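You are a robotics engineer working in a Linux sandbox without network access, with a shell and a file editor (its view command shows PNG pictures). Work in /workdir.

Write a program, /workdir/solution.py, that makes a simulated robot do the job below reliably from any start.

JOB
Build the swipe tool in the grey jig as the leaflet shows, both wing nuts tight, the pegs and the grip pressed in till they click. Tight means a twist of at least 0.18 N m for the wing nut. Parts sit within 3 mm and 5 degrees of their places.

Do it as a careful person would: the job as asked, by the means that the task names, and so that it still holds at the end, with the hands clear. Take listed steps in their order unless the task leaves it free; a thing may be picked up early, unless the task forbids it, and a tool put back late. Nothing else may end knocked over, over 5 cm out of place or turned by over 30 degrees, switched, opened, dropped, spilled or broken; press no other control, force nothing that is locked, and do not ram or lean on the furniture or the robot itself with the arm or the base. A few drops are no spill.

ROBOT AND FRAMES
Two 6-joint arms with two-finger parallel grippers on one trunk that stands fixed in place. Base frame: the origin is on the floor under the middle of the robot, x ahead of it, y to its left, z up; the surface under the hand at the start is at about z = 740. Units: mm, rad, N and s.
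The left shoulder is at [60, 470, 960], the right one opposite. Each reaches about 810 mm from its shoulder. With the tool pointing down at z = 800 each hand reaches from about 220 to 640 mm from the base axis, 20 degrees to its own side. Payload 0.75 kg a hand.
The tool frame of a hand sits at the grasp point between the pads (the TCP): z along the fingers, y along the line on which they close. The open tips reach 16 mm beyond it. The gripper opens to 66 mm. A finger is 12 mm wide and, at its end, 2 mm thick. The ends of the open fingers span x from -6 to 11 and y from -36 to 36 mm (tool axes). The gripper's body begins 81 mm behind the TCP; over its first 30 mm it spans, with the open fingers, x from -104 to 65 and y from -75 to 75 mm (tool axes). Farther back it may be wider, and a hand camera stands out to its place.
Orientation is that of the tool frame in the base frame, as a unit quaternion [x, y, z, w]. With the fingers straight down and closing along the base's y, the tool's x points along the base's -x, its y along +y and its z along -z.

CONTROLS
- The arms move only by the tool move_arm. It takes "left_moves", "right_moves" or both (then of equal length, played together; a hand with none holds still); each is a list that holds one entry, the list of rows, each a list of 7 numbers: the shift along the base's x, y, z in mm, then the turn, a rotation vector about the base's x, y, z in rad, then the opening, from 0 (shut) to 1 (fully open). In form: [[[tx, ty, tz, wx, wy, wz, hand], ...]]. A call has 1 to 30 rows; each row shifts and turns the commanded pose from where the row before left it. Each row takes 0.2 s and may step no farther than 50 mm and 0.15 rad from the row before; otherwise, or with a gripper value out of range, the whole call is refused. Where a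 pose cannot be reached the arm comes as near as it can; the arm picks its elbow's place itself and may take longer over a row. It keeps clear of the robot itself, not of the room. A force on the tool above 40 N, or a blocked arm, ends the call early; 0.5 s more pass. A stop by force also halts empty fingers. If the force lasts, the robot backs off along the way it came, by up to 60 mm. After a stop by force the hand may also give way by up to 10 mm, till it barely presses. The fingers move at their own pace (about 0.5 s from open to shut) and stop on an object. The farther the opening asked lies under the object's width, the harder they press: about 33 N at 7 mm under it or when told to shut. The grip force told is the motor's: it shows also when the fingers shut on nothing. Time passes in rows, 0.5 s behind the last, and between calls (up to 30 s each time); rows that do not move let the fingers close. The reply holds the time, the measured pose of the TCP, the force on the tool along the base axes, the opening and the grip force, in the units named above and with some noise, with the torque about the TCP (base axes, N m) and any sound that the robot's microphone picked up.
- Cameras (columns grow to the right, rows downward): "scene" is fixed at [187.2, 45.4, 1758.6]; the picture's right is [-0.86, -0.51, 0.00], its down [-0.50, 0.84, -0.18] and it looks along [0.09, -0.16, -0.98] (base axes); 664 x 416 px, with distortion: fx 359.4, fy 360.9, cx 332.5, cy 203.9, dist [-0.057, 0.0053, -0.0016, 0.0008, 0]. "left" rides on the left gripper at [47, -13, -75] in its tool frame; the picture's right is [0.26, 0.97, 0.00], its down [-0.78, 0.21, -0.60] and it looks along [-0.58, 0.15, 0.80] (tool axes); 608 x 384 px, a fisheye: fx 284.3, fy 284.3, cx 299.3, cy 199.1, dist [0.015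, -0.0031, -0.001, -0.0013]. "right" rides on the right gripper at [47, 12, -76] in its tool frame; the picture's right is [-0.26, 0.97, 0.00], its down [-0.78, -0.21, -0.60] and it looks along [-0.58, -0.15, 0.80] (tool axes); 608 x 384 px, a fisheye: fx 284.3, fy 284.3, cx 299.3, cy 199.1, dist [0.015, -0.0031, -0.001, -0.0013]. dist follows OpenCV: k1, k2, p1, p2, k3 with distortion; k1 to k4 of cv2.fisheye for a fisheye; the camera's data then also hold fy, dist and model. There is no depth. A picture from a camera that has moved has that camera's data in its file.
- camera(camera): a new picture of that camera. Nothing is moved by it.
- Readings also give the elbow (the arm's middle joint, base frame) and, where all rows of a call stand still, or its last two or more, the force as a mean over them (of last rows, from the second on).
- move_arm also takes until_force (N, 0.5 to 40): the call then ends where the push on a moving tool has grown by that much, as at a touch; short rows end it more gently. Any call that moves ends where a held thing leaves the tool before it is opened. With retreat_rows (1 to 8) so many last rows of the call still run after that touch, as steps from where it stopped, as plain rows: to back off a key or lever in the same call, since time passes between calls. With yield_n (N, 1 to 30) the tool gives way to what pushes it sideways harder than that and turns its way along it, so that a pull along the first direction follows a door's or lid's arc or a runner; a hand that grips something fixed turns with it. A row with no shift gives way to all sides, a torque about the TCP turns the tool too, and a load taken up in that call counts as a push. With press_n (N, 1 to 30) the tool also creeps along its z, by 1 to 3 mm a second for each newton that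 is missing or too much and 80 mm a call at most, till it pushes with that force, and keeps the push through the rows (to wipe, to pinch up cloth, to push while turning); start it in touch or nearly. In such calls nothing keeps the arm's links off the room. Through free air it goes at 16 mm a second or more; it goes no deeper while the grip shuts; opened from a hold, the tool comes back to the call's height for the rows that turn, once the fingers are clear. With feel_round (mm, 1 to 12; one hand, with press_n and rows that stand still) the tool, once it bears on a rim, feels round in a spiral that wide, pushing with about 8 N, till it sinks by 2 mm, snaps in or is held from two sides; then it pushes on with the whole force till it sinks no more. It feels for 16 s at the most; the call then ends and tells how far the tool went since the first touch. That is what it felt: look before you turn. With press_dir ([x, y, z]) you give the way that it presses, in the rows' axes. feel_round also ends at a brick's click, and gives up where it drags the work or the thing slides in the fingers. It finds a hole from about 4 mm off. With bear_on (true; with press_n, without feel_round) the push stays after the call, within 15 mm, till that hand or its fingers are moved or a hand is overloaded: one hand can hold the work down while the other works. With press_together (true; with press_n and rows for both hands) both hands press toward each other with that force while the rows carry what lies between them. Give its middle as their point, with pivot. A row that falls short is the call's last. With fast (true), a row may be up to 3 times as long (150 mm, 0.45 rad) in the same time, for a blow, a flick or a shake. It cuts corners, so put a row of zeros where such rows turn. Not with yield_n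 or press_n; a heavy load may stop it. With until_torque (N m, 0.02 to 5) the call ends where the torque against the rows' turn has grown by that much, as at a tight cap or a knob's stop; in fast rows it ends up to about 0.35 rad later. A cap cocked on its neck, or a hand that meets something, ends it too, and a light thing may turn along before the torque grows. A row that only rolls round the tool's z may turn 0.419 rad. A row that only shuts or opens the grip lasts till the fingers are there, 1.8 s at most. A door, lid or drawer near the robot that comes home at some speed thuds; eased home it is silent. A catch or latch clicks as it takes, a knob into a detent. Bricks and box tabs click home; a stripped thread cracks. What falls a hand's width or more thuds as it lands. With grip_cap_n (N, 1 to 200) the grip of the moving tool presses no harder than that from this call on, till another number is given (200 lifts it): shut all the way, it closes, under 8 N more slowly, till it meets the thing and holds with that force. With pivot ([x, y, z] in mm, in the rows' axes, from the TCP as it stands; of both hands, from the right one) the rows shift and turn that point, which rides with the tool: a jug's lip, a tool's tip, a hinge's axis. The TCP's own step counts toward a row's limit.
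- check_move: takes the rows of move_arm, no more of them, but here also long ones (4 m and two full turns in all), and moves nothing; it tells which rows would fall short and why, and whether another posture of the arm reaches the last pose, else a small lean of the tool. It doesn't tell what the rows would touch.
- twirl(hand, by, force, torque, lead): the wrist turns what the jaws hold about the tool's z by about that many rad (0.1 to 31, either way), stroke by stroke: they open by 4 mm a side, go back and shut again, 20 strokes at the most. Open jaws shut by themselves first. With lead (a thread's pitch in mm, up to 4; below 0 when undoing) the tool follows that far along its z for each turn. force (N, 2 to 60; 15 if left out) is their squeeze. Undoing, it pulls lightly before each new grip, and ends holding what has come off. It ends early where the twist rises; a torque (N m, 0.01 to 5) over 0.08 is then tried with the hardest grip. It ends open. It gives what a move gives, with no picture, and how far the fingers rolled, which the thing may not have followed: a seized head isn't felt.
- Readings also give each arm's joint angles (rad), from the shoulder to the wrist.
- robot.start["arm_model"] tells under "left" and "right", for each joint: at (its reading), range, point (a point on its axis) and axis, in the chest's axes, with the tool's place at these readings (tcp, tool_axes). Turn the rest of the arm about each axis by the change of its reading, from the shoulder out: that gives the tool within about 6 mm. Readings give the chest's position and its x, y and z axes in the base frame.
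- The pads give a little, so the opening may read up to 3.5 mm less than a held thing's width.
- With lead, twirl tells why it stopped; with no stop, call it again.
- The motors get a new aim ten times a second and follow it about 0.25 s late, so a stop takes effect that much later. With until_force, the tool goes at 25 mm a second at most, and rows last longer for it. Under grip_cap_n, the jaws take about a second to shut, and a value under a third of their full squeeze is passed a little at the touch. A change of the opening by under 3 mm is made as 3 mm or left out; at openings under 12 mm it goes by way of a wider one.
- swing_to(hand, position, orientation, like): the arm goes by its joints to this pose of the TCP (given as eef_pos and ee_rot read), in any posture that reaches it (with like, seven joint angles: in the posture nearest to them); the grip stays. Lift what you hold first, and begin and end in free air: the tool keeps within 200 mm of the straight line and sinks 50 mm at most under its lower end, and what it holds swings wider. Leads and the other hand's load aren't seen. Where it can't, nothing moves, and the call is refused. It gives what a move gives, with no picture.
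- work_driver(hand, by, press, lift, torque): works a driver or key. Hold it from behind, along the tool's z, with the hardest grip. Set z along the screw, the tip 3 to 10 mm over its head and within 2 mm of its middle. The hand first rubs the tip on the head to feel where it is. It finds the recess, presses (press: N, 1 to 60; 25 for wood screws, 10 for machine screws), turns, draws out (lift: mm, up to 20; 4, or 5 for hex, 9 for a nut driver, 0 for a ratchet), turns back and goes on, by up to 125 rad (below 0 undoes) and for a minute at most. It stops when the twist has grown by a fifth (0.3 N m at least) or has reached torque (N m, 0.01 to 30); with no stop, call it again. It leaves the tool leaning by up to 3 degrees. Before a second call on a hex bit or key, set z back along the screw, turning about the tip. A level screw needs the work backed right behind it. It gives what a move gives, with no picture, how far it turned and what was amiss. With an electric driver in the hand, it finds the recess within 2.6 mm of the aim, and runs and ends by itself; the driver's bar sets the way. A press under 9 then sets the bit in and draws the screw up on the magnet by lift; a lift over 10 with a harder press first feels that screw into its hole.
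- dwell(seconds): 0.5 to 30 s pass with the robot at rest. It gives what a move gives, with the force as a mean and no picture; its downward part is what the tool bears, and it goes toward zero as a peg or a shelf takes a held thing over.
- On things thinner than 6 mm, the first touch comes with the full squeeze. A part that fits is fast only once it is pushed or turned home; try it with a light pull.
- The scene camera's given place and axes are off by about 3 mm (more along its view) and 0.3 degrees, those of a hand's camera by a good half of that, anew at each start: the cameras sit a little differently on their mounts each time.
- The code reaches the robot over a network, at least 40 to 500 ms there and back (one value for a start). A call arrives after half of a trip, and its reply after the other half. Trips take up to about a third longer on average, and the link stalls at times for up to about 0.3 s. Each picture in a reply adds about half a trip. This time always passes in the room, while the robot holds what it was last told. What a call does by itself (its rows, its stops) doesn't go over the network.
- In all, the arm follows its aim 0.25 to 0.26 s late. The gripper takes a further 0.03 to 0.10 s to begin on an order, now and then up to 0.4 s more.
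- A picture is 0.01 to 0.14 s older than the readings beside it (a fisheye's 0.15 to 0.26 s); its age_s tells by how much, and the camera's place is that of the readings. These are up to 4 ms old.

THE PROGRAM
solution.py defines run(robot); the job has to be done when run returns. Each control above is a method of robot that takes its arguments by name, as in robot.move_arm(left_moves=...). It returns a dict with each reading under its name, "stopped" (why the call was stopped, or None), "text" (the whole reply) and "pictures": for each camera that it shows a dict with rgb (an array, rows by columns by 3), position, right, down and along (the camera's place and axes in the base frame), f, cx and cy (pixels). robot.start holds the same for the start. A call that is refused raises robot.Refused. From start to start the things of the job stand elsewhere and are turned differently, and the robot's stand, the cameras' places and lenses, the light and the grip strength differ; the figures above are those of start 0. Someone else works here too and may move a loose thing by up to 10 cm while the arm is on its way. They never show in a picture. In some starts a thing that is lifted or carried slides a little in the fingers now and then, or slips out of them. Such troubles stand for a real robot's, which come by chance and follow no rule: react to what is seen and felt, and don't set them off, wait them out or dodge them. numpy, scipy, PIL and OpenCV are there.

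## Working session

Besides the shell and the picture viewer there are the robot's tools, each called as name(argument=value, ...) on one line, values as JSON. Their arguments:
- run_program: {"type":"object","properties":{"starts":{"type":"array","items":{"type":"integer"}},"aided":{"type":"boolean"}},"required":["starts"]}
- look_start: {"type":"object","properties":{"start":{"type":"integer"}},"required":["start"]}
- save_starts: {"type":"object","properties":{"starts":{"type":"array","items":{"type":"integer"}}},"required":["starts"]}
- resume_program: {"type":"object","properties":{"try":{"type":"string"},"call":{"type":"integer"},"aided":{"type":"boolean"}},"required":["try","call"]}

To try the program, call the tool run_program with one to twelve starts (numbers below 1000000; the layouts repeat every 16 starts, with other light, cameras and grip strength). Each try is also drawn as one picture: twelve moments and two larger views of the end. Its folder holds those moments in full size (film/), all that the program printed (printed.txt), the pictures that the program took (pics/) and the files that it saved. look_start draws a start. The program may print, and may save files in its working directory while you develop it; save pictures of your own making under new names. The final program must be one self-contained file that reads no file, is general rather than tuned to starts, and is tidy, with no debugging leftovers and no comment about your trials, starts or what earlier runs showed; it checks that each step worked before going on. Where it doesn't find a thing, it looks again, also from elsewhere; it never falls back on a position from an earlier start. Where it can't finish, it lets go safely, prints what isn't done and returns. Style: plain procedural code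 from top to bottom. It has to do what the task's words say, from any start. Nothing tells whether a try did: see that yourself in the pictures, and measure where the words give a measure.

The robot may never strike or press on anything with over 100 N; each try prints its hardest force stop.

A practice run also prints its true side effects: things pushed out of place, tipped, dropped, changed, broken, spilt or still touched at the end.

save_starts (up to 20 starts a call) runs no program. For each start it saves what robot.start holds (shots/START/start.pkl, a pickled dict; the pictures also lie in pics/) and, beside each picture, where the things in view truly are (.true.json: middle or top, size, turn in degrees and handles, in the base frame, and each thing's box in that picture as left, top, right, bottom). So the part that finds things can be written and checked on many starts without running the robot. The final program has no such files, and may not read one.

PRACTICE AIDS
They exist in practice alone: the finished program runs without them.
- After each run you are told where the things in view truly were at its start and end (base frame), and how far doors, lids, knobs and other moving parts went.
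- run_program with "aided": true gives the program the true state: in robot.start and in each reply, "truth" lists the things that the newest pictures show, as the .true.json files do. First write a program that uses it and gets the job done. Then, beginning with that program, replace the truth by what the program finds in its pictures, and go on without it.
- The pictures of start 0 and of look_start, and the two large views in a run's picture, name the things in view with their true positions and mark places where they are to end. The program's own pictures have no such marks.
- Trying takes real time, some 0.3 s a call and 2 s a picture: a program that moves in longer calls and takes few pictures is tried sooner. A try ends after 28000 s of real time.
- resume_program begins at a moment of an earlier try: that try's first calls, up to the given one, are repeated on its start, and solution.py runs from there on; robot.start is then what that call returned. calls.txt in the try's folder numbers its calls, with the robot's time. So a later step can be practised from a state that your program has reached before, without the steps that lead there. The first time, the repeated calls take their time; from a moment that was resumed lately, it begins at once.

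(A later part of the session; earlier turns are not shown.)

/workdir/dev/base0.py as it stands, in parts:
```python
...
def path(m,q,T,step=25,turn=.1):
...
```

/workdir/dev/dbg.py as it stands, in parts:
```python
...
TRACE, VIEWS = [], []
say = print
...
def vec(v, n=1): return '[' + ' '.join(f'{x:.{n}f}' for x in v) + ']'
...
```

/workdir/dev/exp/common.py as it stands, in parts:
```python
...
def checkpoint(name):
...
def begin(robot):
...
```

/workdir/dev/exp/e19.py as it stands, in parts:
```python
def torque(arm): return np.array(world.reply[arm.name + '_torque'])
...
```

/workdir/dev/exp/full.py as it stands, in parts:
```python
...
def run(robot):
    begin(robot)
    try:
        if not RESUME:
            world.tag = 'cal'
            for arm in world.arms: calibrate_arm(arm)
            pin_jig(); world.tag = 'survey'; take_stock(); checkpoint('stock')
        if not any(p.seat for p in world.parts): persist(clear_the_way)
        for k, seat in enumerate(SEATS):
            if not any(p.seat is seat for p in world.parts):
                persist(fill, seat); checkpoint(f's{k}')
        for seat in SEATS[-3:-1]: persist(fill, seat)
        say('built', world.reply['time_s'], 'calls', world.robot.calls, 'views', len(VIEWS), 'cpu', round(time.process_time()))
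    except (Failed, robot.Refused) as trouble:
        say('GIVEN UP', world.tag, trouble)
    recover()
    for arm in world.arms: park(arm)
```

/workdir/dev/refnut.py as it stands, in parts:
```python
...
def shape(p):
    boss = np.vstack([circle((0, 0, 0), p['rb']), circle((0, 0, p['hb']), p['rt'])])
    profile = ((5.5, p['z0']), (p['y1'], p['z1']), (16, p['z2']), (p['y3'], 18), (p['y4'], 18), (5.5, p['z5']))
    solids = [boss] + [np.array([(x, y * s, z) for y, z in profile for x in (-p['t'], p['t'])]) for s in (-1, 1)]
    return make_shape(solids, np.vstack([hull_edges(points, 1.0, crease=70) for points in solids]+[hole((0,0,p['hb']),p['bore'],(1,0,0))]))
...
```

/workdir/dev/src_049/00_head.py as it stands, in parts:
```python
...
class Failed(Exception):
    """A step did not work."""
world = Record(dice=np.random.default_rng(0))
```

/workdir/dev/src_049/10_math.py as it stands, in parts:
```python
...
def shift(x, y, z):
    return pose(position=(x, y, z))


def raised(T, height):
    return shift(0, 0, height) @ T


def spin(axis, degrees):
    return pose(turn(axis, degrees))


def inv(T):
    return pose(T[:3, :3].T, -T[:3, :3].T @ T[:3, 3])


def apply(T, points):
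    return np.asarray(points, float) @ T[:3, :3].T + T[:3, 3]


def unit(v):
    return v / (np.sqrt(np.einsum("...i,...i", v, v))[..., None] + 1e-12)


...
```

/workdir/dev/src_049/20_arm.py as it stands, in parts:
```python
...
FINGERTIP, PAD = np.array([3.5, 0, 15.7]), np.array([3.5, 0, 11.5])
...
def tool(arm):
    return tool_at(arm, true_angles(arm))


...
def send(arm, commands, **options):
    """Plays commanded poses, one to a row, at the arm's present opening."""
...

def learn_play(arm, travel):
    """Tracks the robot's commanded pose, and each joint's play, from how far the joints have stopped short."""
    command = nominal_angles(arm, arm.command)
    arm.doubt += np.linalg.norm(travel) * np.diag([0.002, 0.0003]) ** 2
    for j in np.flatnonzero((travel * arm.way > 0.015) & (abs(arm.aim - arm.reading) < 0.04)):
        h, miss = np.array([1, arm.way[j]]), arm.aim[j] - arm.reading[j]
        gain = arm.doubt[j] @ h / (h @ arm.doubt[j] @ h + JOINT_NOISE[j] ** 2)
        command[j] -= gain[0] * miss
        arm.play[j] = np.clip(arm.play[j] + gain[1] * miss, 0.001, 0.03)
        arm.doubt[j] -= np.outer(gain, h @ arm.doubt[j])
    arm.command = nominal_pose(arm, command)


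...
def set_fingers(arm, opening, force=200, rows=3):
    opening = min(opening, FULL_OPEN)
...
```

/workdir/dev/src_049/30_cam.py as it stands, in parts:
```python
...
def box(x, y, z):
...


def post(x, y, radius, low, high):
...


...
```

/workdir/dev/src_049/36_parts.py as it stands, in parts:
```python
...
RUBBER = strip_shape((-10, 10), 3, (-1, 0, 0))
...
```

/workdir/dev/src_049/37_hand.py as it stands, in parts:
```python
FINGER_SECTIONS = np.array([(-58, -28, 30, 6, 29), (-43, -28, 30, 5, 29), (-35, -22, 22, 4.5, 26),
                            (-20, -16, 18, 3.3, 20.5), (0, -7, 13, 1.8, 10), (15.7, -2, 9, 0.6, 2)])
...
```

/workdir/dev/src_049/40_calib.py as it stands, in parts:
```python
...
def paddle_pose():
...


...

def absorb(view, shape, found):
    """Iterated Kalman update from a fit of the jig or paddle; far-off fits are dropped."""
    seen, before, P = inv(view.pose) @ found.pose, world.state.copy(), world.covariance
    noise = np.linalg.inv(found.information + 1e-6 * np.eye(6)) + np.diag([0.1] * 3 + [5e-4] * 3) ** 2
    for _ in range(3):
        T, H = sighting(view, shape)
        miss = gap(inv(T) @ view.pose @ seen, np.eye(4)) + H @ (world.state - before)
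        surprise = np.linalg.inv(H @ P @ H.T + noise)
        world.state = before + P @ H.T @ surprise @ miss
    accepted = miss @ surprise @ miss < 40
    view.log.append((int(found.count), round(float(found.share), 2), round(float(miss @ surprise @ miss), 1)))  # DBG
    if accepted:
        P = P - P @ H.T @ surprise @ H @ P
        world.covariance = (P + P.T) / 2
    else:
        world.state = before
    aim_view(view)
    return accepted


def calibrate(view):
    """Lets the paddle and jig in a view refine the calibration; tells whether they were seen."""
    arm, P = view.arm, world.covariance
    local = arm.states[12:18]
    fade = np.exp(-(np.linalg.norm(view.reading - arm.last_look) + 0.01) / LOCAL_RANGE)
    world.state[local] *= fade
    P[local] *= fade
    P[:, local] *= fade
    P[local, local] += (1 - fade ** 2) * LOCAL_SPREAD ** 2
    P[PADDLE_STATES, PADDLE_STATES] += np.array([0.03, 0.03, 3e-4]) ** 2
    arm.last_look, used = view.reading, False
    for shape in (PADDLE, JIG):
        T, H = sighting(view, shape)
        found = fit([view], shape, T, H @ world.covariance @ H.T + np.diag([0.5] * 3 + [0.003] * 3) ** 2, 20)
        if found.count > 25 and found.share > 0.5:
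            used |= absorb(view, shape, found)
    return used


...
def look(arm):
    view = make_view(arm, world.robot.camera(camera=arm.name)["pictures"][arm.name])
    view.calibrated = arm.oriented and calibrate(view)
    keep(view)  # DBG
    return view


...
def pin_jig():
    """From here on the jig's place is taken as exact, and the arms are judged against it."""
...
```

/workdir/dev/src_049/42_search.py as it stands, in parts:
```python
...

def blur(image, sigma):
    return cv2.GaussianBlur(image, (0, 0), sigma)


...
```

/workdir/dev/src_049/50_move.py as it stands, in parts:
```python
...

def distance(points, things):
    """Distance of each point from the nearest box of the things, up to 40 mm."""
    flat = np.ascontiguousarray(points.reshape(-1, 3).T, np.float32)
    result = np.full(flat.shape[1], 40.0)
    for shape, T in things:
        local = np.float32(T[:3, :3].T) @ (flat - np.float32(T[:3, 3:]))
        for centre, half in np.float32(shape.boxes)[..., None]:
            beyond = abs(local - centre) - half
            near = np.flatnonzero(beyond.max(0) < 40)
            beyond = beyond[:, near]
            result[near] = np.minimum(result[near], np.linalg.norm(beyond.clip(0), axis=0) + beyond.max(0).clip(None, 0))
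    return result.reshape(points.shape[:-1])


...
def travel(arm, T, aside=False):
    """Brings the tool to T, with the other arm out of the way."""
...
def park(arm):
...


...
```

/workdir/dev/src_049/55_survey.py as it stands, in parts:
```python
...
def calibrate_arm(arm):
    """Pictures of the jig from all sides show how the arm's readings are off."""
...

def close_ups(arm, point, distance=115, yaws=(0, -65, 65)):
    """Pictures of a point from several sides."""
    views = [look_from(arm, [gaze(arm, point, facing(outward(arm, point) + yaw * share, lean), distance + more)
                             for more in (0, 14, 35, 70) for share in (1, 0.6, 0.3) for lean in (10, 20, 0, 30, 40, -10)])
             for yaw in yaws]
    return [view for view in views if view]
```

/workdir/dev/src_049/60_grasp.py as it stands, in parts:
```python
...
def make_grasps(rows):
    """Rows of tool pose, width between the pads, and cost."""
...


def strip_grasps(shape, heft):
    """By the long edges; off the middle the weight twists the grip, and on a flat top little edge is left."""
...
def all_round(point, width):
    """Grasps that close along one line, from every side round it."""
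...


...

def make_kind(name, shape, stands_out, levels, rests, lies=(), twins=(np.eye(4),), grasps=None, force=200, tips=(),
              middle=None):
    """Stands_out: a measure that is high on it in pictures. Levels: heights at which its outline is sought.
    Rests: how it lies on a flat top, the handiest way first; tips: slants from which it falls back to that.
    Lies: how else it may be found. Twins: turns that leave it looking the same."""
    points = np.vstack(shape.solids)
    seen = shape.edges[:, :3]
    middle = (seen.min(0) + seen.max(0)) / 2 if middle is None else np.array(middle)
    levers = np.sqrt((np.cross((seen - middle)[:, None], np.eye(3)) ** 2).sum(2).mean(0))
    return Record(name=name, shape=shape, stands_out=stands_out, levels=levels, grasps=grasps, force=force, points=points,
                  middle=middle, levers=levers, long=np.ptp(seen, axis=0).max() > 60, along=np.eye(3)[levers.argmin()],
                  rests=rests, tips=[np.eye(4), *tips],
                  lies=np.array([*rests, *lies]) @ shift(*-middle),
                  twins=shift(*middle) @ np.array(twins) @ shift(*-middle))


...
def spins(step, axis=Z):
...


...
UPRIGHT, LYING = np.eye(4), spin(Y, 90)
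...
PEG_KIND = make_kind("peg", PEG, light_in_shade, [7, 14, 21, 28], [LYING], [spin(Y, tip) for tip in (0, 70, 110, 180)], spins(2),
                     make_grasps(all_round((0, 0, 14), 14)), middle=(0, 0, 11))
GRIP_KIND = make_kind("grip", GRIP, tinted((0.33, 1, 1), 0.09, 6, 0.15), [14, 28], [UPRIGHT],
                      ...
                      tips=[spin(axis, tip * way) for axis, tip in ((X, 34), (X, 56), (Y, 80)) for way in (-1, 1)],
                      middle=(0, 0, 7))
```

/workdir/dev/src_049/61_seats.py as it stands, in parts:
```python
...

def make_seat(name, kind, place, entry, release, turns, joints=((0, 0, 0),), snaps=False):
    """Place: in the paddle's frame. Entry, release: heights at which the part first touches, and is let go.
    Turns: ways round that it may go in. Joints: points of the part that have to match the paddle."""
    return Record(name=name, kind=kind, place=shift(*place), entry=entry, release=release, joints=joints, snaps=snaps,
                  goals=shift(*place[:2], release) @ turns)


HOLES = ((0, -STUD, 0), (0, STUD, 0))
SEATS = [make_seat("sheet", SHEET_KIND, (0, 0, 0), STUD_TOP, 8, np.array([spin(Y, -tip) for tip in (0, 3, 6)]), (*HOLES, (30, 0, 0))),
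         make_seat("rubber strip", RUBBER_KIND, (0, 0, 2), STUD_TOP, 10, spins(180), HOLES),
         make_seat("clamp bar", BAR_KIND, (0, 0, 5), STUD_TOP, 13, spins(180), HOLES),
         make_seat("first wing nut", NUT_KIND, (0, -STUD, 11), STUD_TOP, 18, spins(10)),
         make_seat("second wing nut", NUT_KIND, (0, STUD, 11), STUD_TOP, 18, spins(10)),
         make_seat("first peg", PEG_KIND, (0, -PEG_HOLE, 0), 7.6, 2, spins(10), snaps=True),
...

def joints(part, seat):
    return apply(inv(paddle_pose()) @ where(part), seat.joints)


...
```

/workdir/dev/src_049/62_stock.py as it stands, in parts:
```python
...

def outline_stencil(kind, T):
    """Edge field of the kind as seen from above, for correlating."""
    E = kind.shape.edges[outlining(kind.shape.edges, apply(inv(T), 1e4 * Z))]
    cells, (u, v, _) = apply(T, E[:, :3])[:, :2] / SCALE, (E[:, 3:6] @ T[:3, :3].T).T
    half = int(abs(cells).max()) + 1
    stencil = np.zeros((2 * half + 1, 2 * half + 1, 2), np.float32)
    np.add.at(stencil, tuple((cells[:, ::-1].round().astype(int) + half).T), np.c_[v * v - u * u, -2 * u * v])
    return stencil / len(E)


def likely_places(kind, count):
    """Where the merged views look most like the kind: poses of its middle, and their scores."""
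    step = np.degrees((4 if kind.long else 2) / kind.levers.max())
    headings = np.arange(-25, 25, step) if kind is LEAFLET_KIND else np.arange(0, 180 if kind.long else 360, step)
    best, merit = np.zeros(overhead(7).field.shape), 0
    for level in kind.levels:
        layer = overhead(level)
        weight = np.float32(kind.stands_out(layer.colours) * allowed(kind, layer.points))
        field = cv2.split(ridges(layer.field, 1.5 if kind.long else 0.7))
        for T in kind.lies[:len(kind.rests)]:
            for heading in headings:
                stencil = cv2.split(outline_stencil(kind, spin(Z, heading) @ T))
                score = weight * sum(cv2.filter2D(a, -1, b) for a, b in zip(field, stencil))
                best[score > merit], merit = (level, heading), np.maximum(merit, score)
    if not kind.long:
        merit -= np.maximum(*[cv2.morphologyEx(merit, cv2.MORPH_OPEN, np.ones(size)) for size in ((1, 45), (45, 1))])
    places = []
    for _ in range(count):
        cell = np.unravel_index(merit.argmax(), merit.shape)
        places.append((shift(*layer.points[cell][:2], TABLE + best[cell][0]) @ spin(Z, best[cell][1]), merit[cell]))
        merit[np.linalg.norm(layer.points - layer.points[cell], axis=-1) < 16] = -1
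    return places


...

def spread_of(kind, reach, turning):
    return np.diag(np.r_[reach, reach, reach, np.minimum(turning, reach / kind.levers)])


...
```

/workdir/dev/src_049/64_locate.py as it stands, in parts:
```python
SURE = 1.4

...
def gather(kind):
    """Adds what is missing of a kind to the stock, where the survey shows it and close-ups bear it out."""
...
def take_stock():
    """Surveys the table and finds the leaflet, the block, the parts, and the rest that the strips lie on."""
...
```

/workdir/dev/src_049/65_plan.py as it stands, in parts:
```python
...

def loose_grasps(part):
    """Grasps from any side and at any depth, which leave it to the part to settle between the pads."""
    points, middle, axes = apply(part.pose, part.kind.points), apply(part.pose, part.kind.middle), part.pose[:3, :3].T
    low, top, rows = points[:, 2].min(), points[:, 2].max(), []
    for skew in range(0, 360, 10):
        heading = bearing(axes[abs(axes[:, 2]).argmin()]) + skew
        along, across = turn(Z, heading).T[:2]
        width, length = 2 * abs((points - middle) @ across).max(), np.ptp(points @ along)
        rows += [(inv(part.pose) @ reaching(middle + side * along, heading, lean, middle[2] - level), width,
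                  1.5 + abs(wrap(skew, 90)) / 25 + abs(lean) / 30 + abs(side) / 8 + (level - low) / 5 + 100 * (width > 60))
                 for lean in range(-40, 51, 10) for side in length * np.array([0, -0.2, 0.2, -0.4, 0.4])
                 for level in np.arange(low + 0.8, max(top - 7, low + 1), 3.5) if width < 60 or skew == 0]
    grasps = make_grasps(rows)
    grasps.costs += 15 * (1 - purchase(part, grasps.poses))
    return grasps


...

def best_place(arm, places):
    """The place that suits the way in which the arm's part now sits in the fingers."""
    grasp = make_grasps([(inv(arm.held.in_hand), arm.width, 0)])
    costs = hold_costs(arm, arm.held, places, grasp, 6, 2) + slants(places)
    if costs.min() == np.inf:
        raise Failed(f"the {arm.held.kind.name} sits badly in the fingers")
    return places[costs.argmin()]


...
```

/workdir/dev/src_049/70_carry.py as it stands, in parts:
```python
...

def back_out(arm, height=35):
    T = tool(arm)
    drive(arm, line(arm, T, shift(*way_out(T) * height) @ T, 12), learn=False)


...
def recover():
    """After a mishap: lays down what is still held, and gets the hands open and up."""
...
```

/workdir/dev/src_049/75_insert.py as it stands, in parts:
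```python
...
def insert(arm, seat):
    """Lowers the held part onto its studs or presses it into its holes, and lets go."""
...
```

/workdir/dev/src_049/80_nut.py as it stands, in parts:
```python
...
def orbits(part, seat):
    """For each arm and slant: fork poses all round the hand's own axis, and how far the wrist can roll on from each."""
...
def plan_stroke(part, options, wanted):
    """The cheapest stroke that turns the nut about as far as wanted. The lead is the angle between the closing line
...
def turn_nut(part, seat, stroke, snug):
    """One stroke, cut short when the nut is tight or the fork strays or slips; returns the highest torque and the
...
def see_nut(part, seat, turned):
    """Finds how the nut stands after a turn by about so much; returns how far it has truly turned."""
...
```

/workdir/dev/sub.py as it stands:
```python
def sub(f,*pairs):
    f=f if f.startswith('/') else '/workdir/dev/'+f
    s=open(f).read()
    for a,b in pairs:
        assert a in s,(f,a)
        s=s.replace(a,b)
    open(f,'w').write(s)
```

View /workdir/runs/049_start159/film.png

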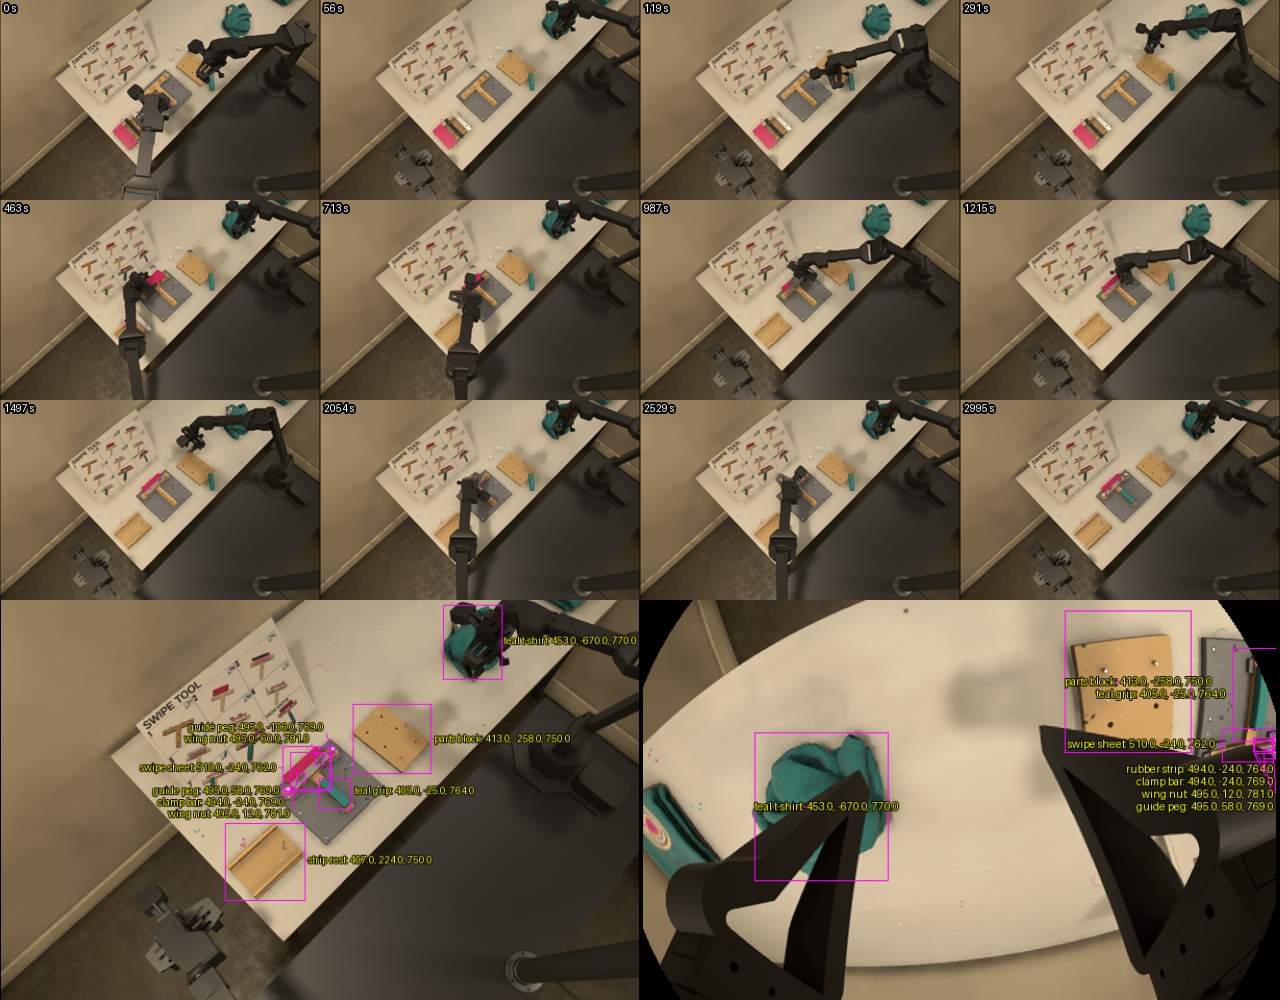

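```bash
cd /workdir; grep -h "stroke " runs/04[5-9]*/debug.txt | awk '{m=0; for(i=NF;$i!="tq";i--) if($i>m)m=$i; if(m>=30) print}' | sed 's/^#[0-9]* v[0-9]* *stroke//; s/down.*tq/tq/' | awk '{s=""; for(i=1;i<=5;i++) s=s" "$i; t=""; for(i=NF;$i!="tq" && i>NF-7;i--) t=$i" "t; print s, "|", t}' | column -c 200; awk 'length>120{print FILENAME":"FNR": "length}' dev/src/*.py | tr '\n' ' '
```

```text
dev/src/36_parts.py:57: 134 dev/src/36_parts.py:58: 122 dev/src/37_hand.py:11: 122 dev/src/42_search.py:76: 127 dev/src/42_search.py:80: 121 dev/src/50_move.py:35: 121 dev/src/50_move.py:54: 125 dev/src/50_move.py:70: 126 dev/src/55_survey.py:66: 122 dev/src/60_grasp.py:36: 125 dev/src/60_grasp.py:51: 122 dev/src/60_grasp.py:97: 123 dev/src/60_grasp.py:101: 123 dev/src/60_grasp.py:103: 129 dev/src/61_seats.py:11: 134 dev/src/62_stock.py:23: 122 dev/src/64_locate.py:53: 124 dev/src/65_plan.py:32: 134 dev/src/65_plan.py:66: 123 dev/src/65_plan.py:92: 131 dev/src/65_plan.py:111: 122 dev/src/70_carry.py:72: 121 dev/src/75_insert.py:102: 134 dev/src/80_nut.py:112: 134 dev/src/80_nut.py:123: 125 bash: column: command not found
```

```bash
cd /workdir/dev; cat > /tmp/e.py <<'E'
from sub import sub
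import ast,re,glob
def rename(func, old, new):
    for f in glob.glob('/workdir/dev/src/*.py'):
        s=open(f).read(); t=ast.parse(s)
        for n in t.body:
            if isinstance(n,ast.FunctionDef) and n.name==func:
                L=s.split('\n')
                spots=[(x.lineno,x.col_offset) for x in ast.walk(n) if isinstance(x,ast.Name) and x.id==old or isinstance(x,ast.arg) and x.arg==old]
                for ln,c in sorted(spots,reverse=True):
                    assert L[ln-1][c:c+len(old)]==old
                    L[ln-1]=L[ln-1][:c]+new+L[ln-1][c+len(old):]
                open(f,'w').write('\n'.join(L)); return
    raise Exception(func)
for a in [('raised','height','by'),('learn_play','travel','turned'),('hidden','height','beyond'),('grid','height','level'),('gaze','distance','away'),
 ('calibrate_arm','distance','away'),('close_ups','distance','away'),('make_kind','middle','centre'),('tinted','reach','radius'),('make_seat','joints','anchors'),
 ('outline_stencil','stencil','image'),('likely_places','stencil','pattern'),('spread_of','reach','radius'),('loose_grasps','middle','centre'),('best_place','grasp','hold'),
 ('back_out','height','length'),('on_stud','height','level'),('steer','joints','movers')]: rename(*a)
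sub('src/60_grasp.py',('middle=(0, 0, 11)','centre=(0, 0, 11)'),('middle=(0, 0, 7)','centre=(0, 0, 7)'))
sub('src/61_seats.py',('joints=anchors','anchors=anchors'),('seat.joints','seat.anchors'),('Joints: points','Anchors: points'),('def joints(','def anchor_places('),('joints(part, seat)','anchor_places(part, seat)'))
sub('src/40_calib.py',('''    view.calibrated = arm.oriented and calibrate(view)
''','''    if arm.oriented:
        calibrate(view)
    view.calibrated = any(entry[2] < 40 for entry in view.log)  # DBG
'''),('refine the calibration; tells whether they were seen."""','refine the calibration."""'),('arm.last_look, used = view.reading, False','arm.last_look = view.reading'),
('''            used |= absorb(view, shape, found)
    return used
''','''            absorb(view, shape, found)
'''))
E
PYTHONPATH=. python3 /tmp/e.py; grep -n "joints\|height=\|distance=\|reach=\|middle=" src/*.py dbg.py exp/full.py exp/common.py | cut -c1-150; awk 'length>120 && !/# DBG/{print FILENAME":"FNR": "$0}' src/*.py
```

```text
src/20_arm.py:146:    """Tracks the robot's commanded pose, and each joint's play, from how far the joints have stopped short."""
src/20_arm.py:202:    """Takes the lead off all joints but the shoulder, so that their friction holds them still."""
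src/20_arm.py:208:    """Comes down to T along one short way, so that the joints' play repeats and can be aimed off.
src/60_grasp.py:52:                  middle=centre, levers=levers, long=np.ptp(seen, axis=0).max() > 60, along=np.eye(3)[levers.argmin()],
src/80_nut.py:54:    """Rolls the wrist, while the joints draw the fork to a target that moves onward; returns the miss."""
src/36_parts.py:57: BLOCK = furniture_shape([box((-90, 90), (-62, 62), (0, 14))], [post(*p, 2.5, 14, 21) for p in box((-60, 60), (-33, 33), (0,))[:, :2]])
src/36_parts.py:58: REST = furniture_shape([box((-60, 60), (-82, 82), (0, 4))] + [box((43 * s, 53 * s), (-82, 82), (4, 20)) for s in (-1, 1)])
src/37_hand.py:11: FINGER = make_shape([np.vstack([finger_section(z) for z in depths]) for depths in ((15.7, 0, -20, -35), (-35, -43, -58))])
src/42_search.py:76:     for kept, scale, sigma in ((100, 0.35, 1.5), (60, 0.3, 1.5), (40, 0.25, 1.5), (25, 0.2, 1), (18, 0.15, 1), (12, 0.1, 0.6)):
src/42_search.py:80:     fits = [judge(views, shape, fit(views, shape, T, 0.04 * spread @ spread.T, 6)) for T in poses[merits.argsort()[-8:]]]
src/50_move.py:35:             result[near] = np.minimum(result[near], np.linalg.norm(beyond.clip(0), axis=0) + beyond.max(0).clip(None, 0))
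src/50_move.py:54:     """How comfortably the arm takes each tool pose, at all its openings, and gets there from above; below zero it cannot."""
src/50_move.py:70:     return np.vstack([apply(arm.held.in_hand, arm.held.shape.edges[::4, :3]), PAD + arm.held.dangle * spins(15, Y)[:, :3, 0]])
src/55_survey.py:66:                              for more in (0, 14, 35, 70) for share in (1, 0.6, 0.3) for lean in (10, 20, 0, 30, 40, -10)])
src/60_grasp.py:36:     return make_grasps((shift(0, 0, 7) @ spin(X, roll) @ reaching((x, 0, 0), heading, lean, below), 14 if roll % 180 else 26,
src/60_grasp.py:51:     return Record(name=name, shape=shape, stands_out=stands_out, levels=levels, grasps=grasps, force=force, points=points,
src/60_grasp.py:97: RUBBER_KIND = make_kind("rubber strip", RUBBER, tinted((1, 1, 1), 0.06, 4, 0, 0.36), [7, 21], [UPRIGHT], [], spins(180, X),
src/60_grasp.py:101: NUT_KIND = make_kind("wing nut", NUT, glinting, [7, 14, 21, 28], [UPRIGHT, LYING], [spin(Y, 65), spin(Y, 115)], spins(180),
src/60_grasp.py:103: PEG_KIND = make_kind("peg", PEG, light_in_shade, [7, 14, 21, 28], [LYING], [spin(Y, tip) for tip in (0, 70, 110, 180)], spins(2),
src/61_seats.py:11: SEATS = [make_seat("sheet", SHEET_KIND, (0, 0, 0), STUD_TOP, 8, np.array([spin(Y, -tip) for tip in (0, 3, 6)]), (*HOLES, (30, 0, 0))),
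src/62_stock.py:23:     world.layers[level] = Record(points=points, field=total[..., :2] / (weights + 0.02), colours=total[..., 2:] / weights)
src/64_locate.py:53:     strips = [part for kind in (SHEET_KIND, RUBBER_KIND, BAR_KIND) for part in gather(kind) if part.pose[2, 3] > TABLE + 15]
src/65_plan.py:32:     spots = [(x, y, PLATE_TOP) for x in (-70, -100) for y in (-62, 62)] + [(x, y, JIG_FOOT) for x in (-120, -40) for y in (-170, 170)]
src/65_plan.py:66:                   1.5 + abs(wrap(skew, 90)) / 25 + abs(lean) / 30 + abs(side) / 8 + (level - low) / 5 + 100 * (width > 60))
src/65_plan.py:92:     return Record(cost=costs.min(), arm=world.arms[a], place=places[place], grasp=grasps.poses[g], width=grasps.widths[g], **marks)
src/65_plan.py:111:             onward = np.minimum(onward, world.dice.uniform(14, 18, len(spots)))  # with no way on in sight, chance decides
src/70_carry.py:72:     part.dangle = move.loose * np.linalg.norm(apply(part.in_hand, part.kind.points) - PAD, axis=1).max() * part.kind.long
src/80_nut.py:112:     found = max((judge([view], NUT, fit([view], NUT, T, doubt(T, 0.5, 0.5, 0.3, 5))) for T in guesses), key=lambda found: found.merit)
src/80_nut.py:123:     """Turns the nut stroke by stroke, until it is down on the bar and has stood the torque, or again and again nearly so."""
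```

```bash
cd /workdir; grep -h "stroke " runs/04[5-9]*/debug.txt | awk '{m=0; for(i=NF;$i!="tq";i--) if($i>m)m=$i; if(m>=28) print}' | sed 's/^#[0-9]* v[0-9]* *stroke//; s/down.*tq/tq/' | awk '{s=$1" "$3; t=""; for(i=NF;$i!="tq" && i>NF-7;i--) t=$i" "t; printf "%s | %s;  ", s, t; if(NR%3==0) print ""}'
```

```text
r 20 | 2 6 19 31 30 46 ;  r 32 | 8 -4 31 ;  r 32 | 9 -6 5 25 33 51 ;  
r 8 | 7 2 8 9 11 12 29 ;  r 8 | 2 4 -1 23 54 ;  l 16 | 6 2 13 25 40 ;  
r 0 | 3 1 -4 -3 4 31 42 ;  r 4 | 3 6 4 2 4 15 39 ;  r 28 | 12 1 9 0 14 16 51 ;  
l 20 | -3 -2 2 2 3 20 46 ;  l 12 | 1 -0 34 44 ;  l 0 | -2 -3 -2 33 43 ;  
r 8 | 4 2 16 29 33 35 49 ;  l 16 | 10 1 5 1 14 10 28 ;  l 16 | 1 -4 -3 32 43 ;  
r 8 | -1 -3 7 25 35 34 39 ;  l 16 | 3 -1 10 35 37 48 ;  r 28 | 5 -4 -2 -3 11 21 46 ;  
l 16 | -2 -1 -3 37 60 ;  r 0 | 7 4 12 33 40 ;  r 16 | -0 0 10 8 30 32 44 ;  
r 28 | -1 -3 -1 15 8 29 45 ;  l 20 | -0 -3 11 10 10 10 29 ;  l 20 | -3 -5 -7 3 22 45 ;  
r 0 | 5 9 10 13 15 34 51 ;  r 4 | 3 2 10 -1 7 14 41 ;  r 8 | 6 1 1 6 15 34 36 ;  
r 8 | -0 3 -1 22 32 31 40 ;  l 20 | -1 -6 -5 0 38 35 68 ;  
```

```bash
cd /workdir/dev; cat > /tmp/e.py <<'E'
from sub import sub
sub('src/36_parts.py',
('(0, 14))], [post(','(0, 14))],\n                        [post('),
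('(0, 4))] + [box((43','(0, 4))]\n                       + [box((43'))
sub('src/37_hand.py',('FINGER_SECTIONS = np','# ---------------------------------------------------------------- the hand\'s own shape\n\nFINGER_SECTIONS = np'),
('for z in depths]) for depths','for z in depths])\n                     for depths'))
sub('src/42_search.py',
('''    for kept, scale, sigma in ((100, 0.35, 1.5), (60, 0.3, 1.5), (40, 0.25, 1.5), (25, 0.2, 1), (18, 0.15, 1), (12, 0.1, 0.6)):
''','''    for kept, scale, sigma in GENERATIONS:
'''),
('\ndef blur(','\nGENERATIONS = ((100, 0.35, 1.5), (60, 0.3, 1.5), (40, 0.25, 1.5), (25, 0.2, 1), (18, 0.15, 1), (12, 0.1, 0.6))\n\n\ndef blur('),
('spread.T, 6)) for T in','spread.T, 6))\n            for T in'))
sub('src/50_move.py',
('''            result[near] = np.minimum(result[near], np.linalg.norm(beyond.clip(0), axis=0) + beyond.max(0).clip(None, 0))
''','''            apart = np.linalg.norm(beyond.clip(0), axis=0) + beyond.max(0).clip(None, 0)
            result[near] = np.minimum(result[near], apart)
'''),
('from above; below zero it cannot."""','from above.\n    Below zero it cannot."""'),
('''    return np.vstack([apply(arm.held.in_hand, arm.held.shape.edges[::4, :3]), PAD + arm.held.dangle * spins(15, Y)[:, :3, 0]])
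''','''    swept = PAD + arm.held.dangle * spins(15, Y)[:, :3, 0]
    return np.vstack([apply(arm.held.in_hand, arm.held.shape.edges[::4, :3]), swept])
'''))
sub('src/55_survey.py',('for share in (1, 0.6, 0.3) for lean','for share in (1, 0.6, 0.3)\n                             for lean'))
sub('src/60_grasp.py',
('''below), 14 if roll % 180 else 26,
                        abs(x)''','''below),
                        14 if roll % 180 else 26, abs(x)'''),
('''force=force, points=points,
                  middle=centre, levers=levers, long=np.ptp(seen, axis=0).max() > 60, along=np.eye(3)[levers.argmin()],
                  rests=rests,''','''force=force,
                  points=points, middle=centre, levers=levers, long=np.ptp(seen, axis=0).max() > 60,
                  along=np.eye(3)[levers.argmin()], rests=rests,'''),
('''[UPRIGHT], [], spins(180, X),
                        strip_grasps(RUBBER''','''[UPRIGHT], [],
                        spins(180, X), strip_grasps(RUBBER'''),
('''spin(Y, 115)], spins(180),
                     make_grasps(all_round((0, 0, 13), 32)), 20, [spin(Y, tip) for tip in (-20, 20, -34, 34)])''',
'''spin(Y, 115)],
                     spins(180), make_grasps(all_round((0, 0, 13), 32)), 20,
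                     tips=[spin(Y, tip) for tip in (-20, 20, -34, 34)])'''),
('''[LYING], [spin(Y, tip) for tip in (0, 70, 110, 180)], spins(2),
                     make_grasps(all_round((0, 0, 14), 14)), centre''','''[LYING],
                     [spin(Y, tip) for tip in (0, 70, 110, 180)], spins(2), make_grasps(all_round((0, 0, 14), 14)),
                     centre'''))
sub('src/61_seats.py',('for tip in (0, 3, 6)]), (*HOLES','for tip in (0, 3, 6)]),\n                   (*HOLES'))
sub('src/62_stock.py',('(weights + 0.02), colours=','(weights + 0.02),\n                                 colours='))
sub('src/64_locate.py',('SURE = 1.4','# ---------------------------------------------------------------- keeping track of the parts\n\nSURE = 1.4'),
('for part in gather(kind) if part.pose','for part in gather(kind)\n              if part.pose'))
sub('src/65_plan.py',
('for y in (-62, 62)] + [(x','for y in (-62, 62)]\n    spots += [(x'),
(' + (level - low) / 5 + 100 * (width > 60))',' + (level - low) / 5\n                  + 100 * (width > 60))'),
('grasp=grasps.poses[g], width=','grasp=grasps.poses[g],\n                  width='),
('  # with no way on in sight, chance decides','  # chance decides among dead ends'))
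sub('src/70_carry.py',
('''    part.dangle = move.loose * np.linalg.norm(apply(part.in_hand, part.kind.points) - PAD, axis=1).max() * part.kind.long
''','''    radius = np.linalg.norm(apply(part.in_hand, part.kind.points) - PAD, axis=1).max()
    part.dangle = radius if move.loose and part.kind.long else 0
'''))
sub('src/80_nut.py',('for T in guesses), key=','for T in guesses),\n                key='),
('''"""Turns the nut stroke by stroke, until it is down on the bar and has stood the torque, or again and again nearly so."""''',
'''"""Turns the nut stroke by stroke, until it is down on the bar and has stood the torque."""'''),
('while the joints draw','while the given joints draw'))
E
PYTHONPATH=. python3 /tmp/e.py; awk 'length>120 && !/# DBG/{print FILENAME":"FNR": "$0}' src/*.py; python3 build.py final; python3 -c "
import sys; sys.path.insert(0,'/workdir'); import solution"; python3 build.py full; grep -n "joints" dbg.py lib.py simplan.py; timeout 300 python3 simplan.py "[8]" | tail -12 | cut -c1-160
```

```text
2047 lines
2267 lines
L8   sheet [331 191] l c4.2 25>25 @[-90 0]t0 | r c0.8 15>15 (5s)
  wing n [ 552 -272] r~ c8.7 10>46 @[-70 -62]t34 | r c0.4 15>15 (4s)
  wing n [ 297 -138] r~ c7.9 20>50 @[-70 -62]t20 | r c0.5 20>20 (4s)
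  peg [ 523 -393] r c7.3 0>0 @[-70 -62]t90 | r c2.7 30>60 (5s)
  grip [557 -11] l~ c12.0 50>50 @[-100 -62]t34 | r c3.9 34>0 (5s)
```

```bash
cd /workdir/runs; for d in 03[5-9]* 04*; do [ -f $d/debug.txt ] && awk -v d=$d '/ == /{k=$0; sub(/.*== /,"",k); sub(/ \[.*/,"",k)} / plan /{p=($0~/loose/)?"L":"firm"; n++} /left the tool/{printf "%s: %s %s %s; ", d, k, p, $6; e++} /SLID/{s++} END{if(n>5)print d, "grasps",n,"drops",e+0,"slid",s+0}' $d/debug.txt; done | cut -c1-260; cat /workdir/dev/exp/tilt.py | head -50; ls /workdir/dev/exp
```

```text
035_start64 grasps 13 drops 0 slid 1
035_start66: first wing nut firm 4; 035_start66: first wing nut firm 4; 035_start66: first wing nut firm 4; 035_start66: first wing nut firm 5; 035_start66: first wing nut L 2; 035_start66: first wing nut L 1; 035_start66 grasps 15 drops 6 slid 2
035_start72 grasps 13 drops 0 slid 4
035_start75 grasps 6 drops 0 slid 1
036_start74: sheet firm 1; 036_start82 grasps 38 drops 0 slid 2
036_start88 grasps 14 drops 0 slid 1
036_start91: first wing nut firm 5; 036_start91 grasps 12 drops 1 slid 1
042_start100 grasps 18 drops 0 slid 2
042_start106: sheet firm 7; 042_start97: first wing nut L 13; 042_start97 grasps 16 drops 1 slid 4
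042_start98: second peg firm 7; 042_start98 grasps 20 drops 1 slid 7
045_start114: rubber strip firm 4; 045_start114 grasps 19 drops 1 slid 0
045_start115 grasps 11 drops 0 slid 0
045_start117: rubber strip firm 7; 045_start117: rubber strip firm 4; 045_start117: rubber strip firm 4; 045_start117: second wing nut L 2; 045_start117 grasps 25 drops 4 slid 3
045_start122 grasps 15 drops 0 slid 1
046_start134: first wing nut L 3; 046_start134: first wing nut L 2; 046_start134 grasps 13 drops 2 slid 1
046_start135 grasps 13 drops 0 slid 1
046_start137 grasps 14 drops 0 slid 2
046_start140 grasps 12 drops 0 slid 0
047_start130 grasps 9 drops 0 slid 1
048_start130 grasps 12 drops 0 slid 5
049_start152: second wing nut L 4; 049_start152 grasps 16 drops 1 slid 1
049_start157 grasps 13 drops 0 slid 0
049_start158: first wing nut L 4; 049_start158: second wing nut L 14; 049_start158 grasps 15 drops 2 slid 0
049_start159: second wing nut L 23; 049_start159 grasps 15 drops 1 slid 1
strong = presses_in
def presses_in(arm, seat):
    JOINT_STIFFNESS[:] *= 6
    try: return strong(arm, seat)
    finally: JOINT_STIFFNESS[:] /= 6
@guarded
def run(robot):
    begin(robot)
    try:
        if not RESUME:
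            world.tag = 'cal'
            for arm in world.arms: calibrate_arm(arm)
            pin_jig(); world.tag = 'survey'; take_stock(); checkpoint('stock')
        for k, seat in enumerate(SEATS):
            if seat.snaps and not any(p.seat is seat for p in world.parts):
                persist(fill, seat); checkpoint(f's{k}')
            if seat.kind is PEG_KIND:
                part = [p for p in world.parts if p.seat is seat][0]
                for az in ((20, 200), (110, 290))[k % 2]:
                    print('TILT', az)
                    places = part.pose @ spins(15)
                    move = cheapest(either_hand(part, places, PEG_KIND.grasps, 10, 1), places, PEG_KIND.grasps, loose=False)
                    part.pose = move.place
                    grasp(part, move); arm = move.arm
                    pins = apply(part.pose, (0, 0, -4))
                    T = shift(*pins - 2 * Z) @ spin(turn(Z, az) @ X, 11) @ shift(*-pins) @ tool(arm)
                    drive(arm, [angles_for(arm, T)], learn=False)
                    arm.way = np.zeros(6); send(arm, [command_for(arm, arm.reading)] * 2)
                    let_go(arm)
                    persist(fill, seat)
        say('built', world.reply['time_s'], 'calls', world.robot.calls, 'views', len(VIEWS), 'cpu', round(time.process_time()))
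    except (Failed, robot.Refused) as trouble:
        say('GIVEN UP', world.tag, trouble)
    recover()
    for arm in world.arms: park(arm)
common.py
e10.py
e11.py
e12.py
e13.py
e14.py
e15.py
e16.py
e17.py
e18.py
e19.py
e20.py
e21.py
e22.py
e23.py
e24.py
e25.py
e26.py
e27.py
e5.py
e7.py
e8.py
e9.py
full.py
probe.py
probe2.py
roll.py
snaps.py
strips.py
tilt.py
touch.py
```

```bash
cd /workdir/dev; cat > exp/drops.py <<'E'
real_insert, DROPPED = insert, set()
def insert(arm, seat):
    if seat.name in DROPPED: return real_insert(arm, seat)
    DROPPED.add(seat.name)
    part, goal = arm.held, inv(paddle_pose()) @ best_place(arm, paddle_pose() @ seat.goals)
    T = paddle_pose() @ raised(goal, seat.entry + 20 - seat.release) @ inv(part.in_hand)
    back = unit((tool(arm) - T)[:3, 3] * (1, 1, 0)) * LUCK.uniform(0, 35) + LUCK.uniform(-8, 8, 3) * (1, 1, 0)
    travel(arm, shift(*back) @ T)
    print('DROP', seat.name, vec(back))
    arm.opening = arm.width + 12; send(arm, [arm.command] * 3)
    set_fingers(arm, 0, rows=5)
    raise Failed('test drop')
def tighten(part, seat):
    torque, turned = turn_nut(part, seat, plan_stroke(part, orbits(part, seat), 270), False)
    see_nut(part, seat, turned)
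    part.fast = True; seat.place[2, 3] = 16.5
def persist(step, *arguments):
    world.misses, mishaps, untidy, lost = [], 0, False, 0
    for _ in range(16):
        try:
            if untidy: recover()
            untidy = False
            checkpoint(f'c{world.robot.calls}')
            if step(*arguments): return
        except Failed as trouble:
            mishaps, untidy, lost = mishaps + 1, True, lost + ('nowhere' in str(trouble))
            print(f"Trying again: {trouble}.")
            if mishaps > 6 or lost: break
    say('FAILED', world.tag, world.robot.calls); print('FAILED'); recover()
@guarded
def run(robot):
    global LUCK
    LUCK = np.random.default_rng(int(abs(robot.start['left_eef_pos'][0]) * 10))
    begin(robot)
    world.tag = 'cal'
    for arm in world.arms: calibrate_arm(arm)
    pin_jig(); world.tag = 'survey'; take_stock(); checkpoint('stock')
    persist(clear_the_way)
    for k, seat in enumerate(SEATS):
        persist(fill, seat); checkpoint(f's{k}')
    say('end', world.reply['time_s'], 'calls', world.robot.calls, 'views', len(VIEWS), 'cpu', round(time.process_time()))
    recover()
    for arm in world.arms: park(arm)
E
cat > /tmp/e.py <<'E'
from sub import sub
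sub('src/60_grasp.py',('NUT, glinting, [7, 14, 21, 28]','NUT, glinting, range(7, 36, 7)'),('PEG, light_in_shade, [7, 14, 21, 28]','PEG, light_in_shade, range(7, 36, 7)'))
E
PYTHONPATH=. python3 /tmp/e.py; python3 build.py drops
```

```text
2292 lines
```

run_program(starts=[160,161,163,170], aided=true)

```text
start 160: the program ran to its end; ended at 3683 s after 1543 calls; force stops 0; side effects: none; picture: runs/050_start160/film.png
truly, at the start (base frame, mm): swipe sheet middle [378.0, 221.0, 761.0], turned 2.0 degrees; rubber strip middle [380.0, 162.0, 761.0], turned 2.0 degrees; clamp bar middle [383.0, 109.0, 763.0], turned 2.0 degrees; wing nut middle [328.0, -292.0, 761.0], turned -179.0 degrees; wing nut middle [277.0, -307.0, 747.0], turned -32.0 degrees; guide peg middle [307.0, -197.0, 751.0], turned -95.0 degrees; guide peg middle [430.0, -197.0, 751.0], turned -105.0 degrees; teal grip middle [343.0, -409.0, 751.0], turned 0.0 degrees; strip rest middle [380.0, 172.0, 750.0], turned -88.0 degrees; swipe paddle middle [378.0, -75.0, 768.0], turned -90.0 degrees; parts block middle [390.0, -290.0, 750.0], turned -90.0 degrees
truly, at the end (base frame, mm): swipe sheet middle [461.0, -75.0, 762.0], turned -90.0 degrees; clamp bar middle [444.0, -75.0, 769.0], turned 90.0 degrees; wing nut middle [445.0, -111.0, 786.0], turned 110.0 degrees; wing nut middle [445.0, -39.0, 786.0], turned 116.0 degrees; guide peg middle [445.0, 7.0, 769.0], turned -62.0 degrees; guide peg middle [445.0, -157.0, 769.0], turned -78.0 degrees; teal grip middle [355.0, -75.0, 764.0], turned -90.0 degrees; parts block middle [390.0, -290.0, 750.0], turned -90.0 degrees; teal t-shirt middle [404.0, -720.0, 770.0], its own corners (two of the hem, then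 the upper outer ends) [[326.0, -699.0, 742.0], [393.0, -749.0, 745.0], [391.0, -806.0, 741.0], [349.0, -631.0, 741.0]], the middle of its top edge [502.0, -745.0, 749.0], 17% lying open; strip rest middle [380.0, 171.0, 750.0], turned -88.0 degrees; swipe paddle middle [377.0, -75.0, 768.0], turned -90.0 degrees
end 3670.3 calls 1538 views 464 cpu 503

start 161: the program ran to its end; ended at 3375 s after 1512 calls; force stops 0; side effects: none; picture: runs/050_start161/film.png
truly, at the start (base frame, mm): swipe sheet middle [386.0, 344.0, 761.0], turned 4.0 degrees; rubber strip middle [390.0, 284.0, 761.0], turned 4.0 degrees; clamp bar middle [393.0, 231.0, 763.0], turned 4.0 degrees; wing nut middle [588.0, -126.0, 747.0], turned 88.0 degrees; wing nut middle [334.0, -65.0, 761.0], turned -140.0 degrees; guide peg middle [470.0, -172.0, 747.0], turned -7.0 degrees; guide peg middle [444.0, -266.0, 747.0], turned 3.0 degrees; teal grip middle [574.0, -204.0, 751.0], turned 112.0 degrees; parts block middle [368.0, -133.0, 750.0], turned -106.0 degrees; swipe paddle middle [428.0, 75.0, 768.0], turned -90.0 degrees; strip rest middle [389.0, 294.0, 750.0], turned -86.0 degrees
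truly, at the end (base frame, mm): swipe sheet middle [549.0, 84.0, 748.0], turned -90.0 degrees; rubber strip middle [494.0, 75.0, 763.0], turned 90.0 degrees; clamp bar middle [494.0, 75.0, 767.0], turned -90.0 degrees; wing nut middle [495.0, 39.0, 786.0], turned 26.0 degrees; wing nut middle [495.0, 111.0, 786.0], turned -147.0 degrees; guide peg middle [495.0, -7.0, 769.0], turned -41.0 degrees; guide peg middle [495.0, 157.0, 769.0], turned -37.0 degrees; teal grip middle [405.0, 75.0, 764.0], turned -90.0 degrees; teal t-shirt middle [453.0, -570.0, 770.0], its own corners (two of the hem, then the upper outer ends) [[376.0, -549.0, 742.0], [442.0, -599.0, 745.0], [441.0, -656.0, 741.0], [398.0, -481.0, 741.0]], the middle of its top edge [552.0, -595.0, 749.0], 17% lying open; strip rest middle [389.0, 294.0, 750.0], turned -86.0 degrees; parts block middle [368.0, -136.0, 750.0], turned -106.0 degrees
FAILED sheet 235
end 3362.7 calls 1507 views 408 cpu 453

start 163: the program ran to its end; ended at 3886 s after 1714 calls; force stops 0; side effects: none; picture: runs/050_start163/film.png
truly, at the start (base frame, mm): swipe sheet middle [483.0, 240.0, 761.0], turned 4.0 degrees; rubber strip middle [488.0, 180.0, 761.0], turned 4.0 degrees; clamp bar middle [492.0, 127.0, 763.0], turned 4.0 degrees; wing nut middle [322.0, -236.0, 747.0], turned -84.0 degrees; wing nut middle [425.0, -373.0, 747.0], turned -155.0 degrees; guide peg middle [597.0, -205.0, 747.0], turned -14.0 degrees; guide peg middle [296.0, -293.0, 747.0], turned -52.0 degrees; teal grip middle [293.0, -75.0, 751.0], turned 165.0 degrees; swipe paddle middle [428.0, -25.0, 768.0], turned -90.0 degrees; parts block middle [440.0, -240.0, 750.0], turned -90.0 degrees; strip rest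 middle [487.0, 190.0, 750.0], turned -86.0 degrees; leaflet middle [704.0, 46.0, 873.0], turned -87.0 degrees
truly, at the end (base frame, mm): swipe sheet middle [559.0, 9.0, 741.0], turned -91.0 degrees; rubber strip middle [495.0, -25.0, 762.0], turned -89.0 degrees; clamp bar middle [495.0, -26.0, 767.0], turned -90.0 degrees; wing nut middle [495.0, -61.0, 786.0], turned 110.0 degrees; wing nut middle [495.0, 11.0, 786.0], turned -159.0 degrees; guide peg middle [495.0, -107.0, 769.0], turned 58.0 degrees; guide peg middle [495.0, 57.0, 769.0], turned -97.0 degrees; teal grip middle [405.0, -25.0, 764.0], turned 90.0 degrees; teal t-shirt middle [453.0, -670.0, 770.0], its own corners (two of the hem, then the upper outer ends) [[376.0, -649.0, 742.0], [442.0, -699.0, 745.0], [441.0, -756.0, 741.0], [398.0, -581.0, 741.0]], the middle of its top edge [552.0, -695.0, 749.0], 17% lying open; parts block middle [440.0, -240.0, 750.0], turned -90.0 degrees; strip rest middle [490.0, 190.0, 750.0], turned -86.0 degrees
FAILED sheet 246
end 3872.8 calls 1709 views 463 cpu 484

start 170: the program ran to its end; ended at 2949 s after 1325 calls; force stops 0; side effects: none; picture: runs/050_start170/film.png
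truly, at the start (base frame, mm): swipe sheet middle [449.0, 306.0, 761.0], turned 13.0 degrees; rubber strip middle [463.0, 248.0, 761.0], turned 13.0 degrees; clamp bar middle [475.0, 197.0, 763.0], turned 13.0 degrees; wing nut middle [489.0, -275.0, 747.0], turned -20.0 degrees; wing nut middle [424.0, -119.0, 749.0], turned 114.0 degrees; guide peg middle [523.0, -97.0, 747.0], turned -99.0 degrees; guide peg middle [605.0, -61.0, 747.0], turned -159.0 degrees; teal grip middle [332.0, -151.0, 751.0], turned -118.0 degrees; swipe paddle middle [478.0, 25.0, 768.0], turned -90.0 degrees; parts block middle [490.0, -190.0, 750.0], turned -90.0 degrees; strip rest middle [460.0, 258.0, 750.0], turned -77.0 degrees
truly, at the end (base frame, mm): swipe sheet middle [611.0, 39.0, 741.0], turned -88.0 degrees; rubber strip middle [545.0, 25.0, 762.0], turned -91.0 degrees; clamp bar middle [612.0, 25.0, 745.0], turned -94.0 degrees; wing nut middle [545.0, 61.0, 786.0], turned 23.0 degrees; wing nut middle [545.0, -11.0, 786.0], turned -77.0 degrees; guide peg middle [545.0, -57.0, 769.0], turned 170.0 degrees; guide peg middle [546.0, 106.0, 770.0], turned -53.0 degrees; teal grip middle [455.0, 25.0, 764.0], turned 90.0 degrees; teal t-shirt middle [503.0, -620.0, 770.0], its own corners (two of the hem, then the upper outer ends) [[426.0, -599.0, 742.0], [492.0, -649.0, 745.0], [491.0, -706.0, 741.0], [448.0, -531.0, 741.0]], the middle of its top edge [602.0, -645.0, 749.0], 17% lying open; strip rest middle [460.0, 258.0, 750.0], turned -77.0 degrees; parts block middle [491.0, -190.0, 750.0], turned -90.0 degrees
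FAILED sheet 286
FAILED clamp bar 492
end 2936.6 calls 1320 views 385 cpu 428
```

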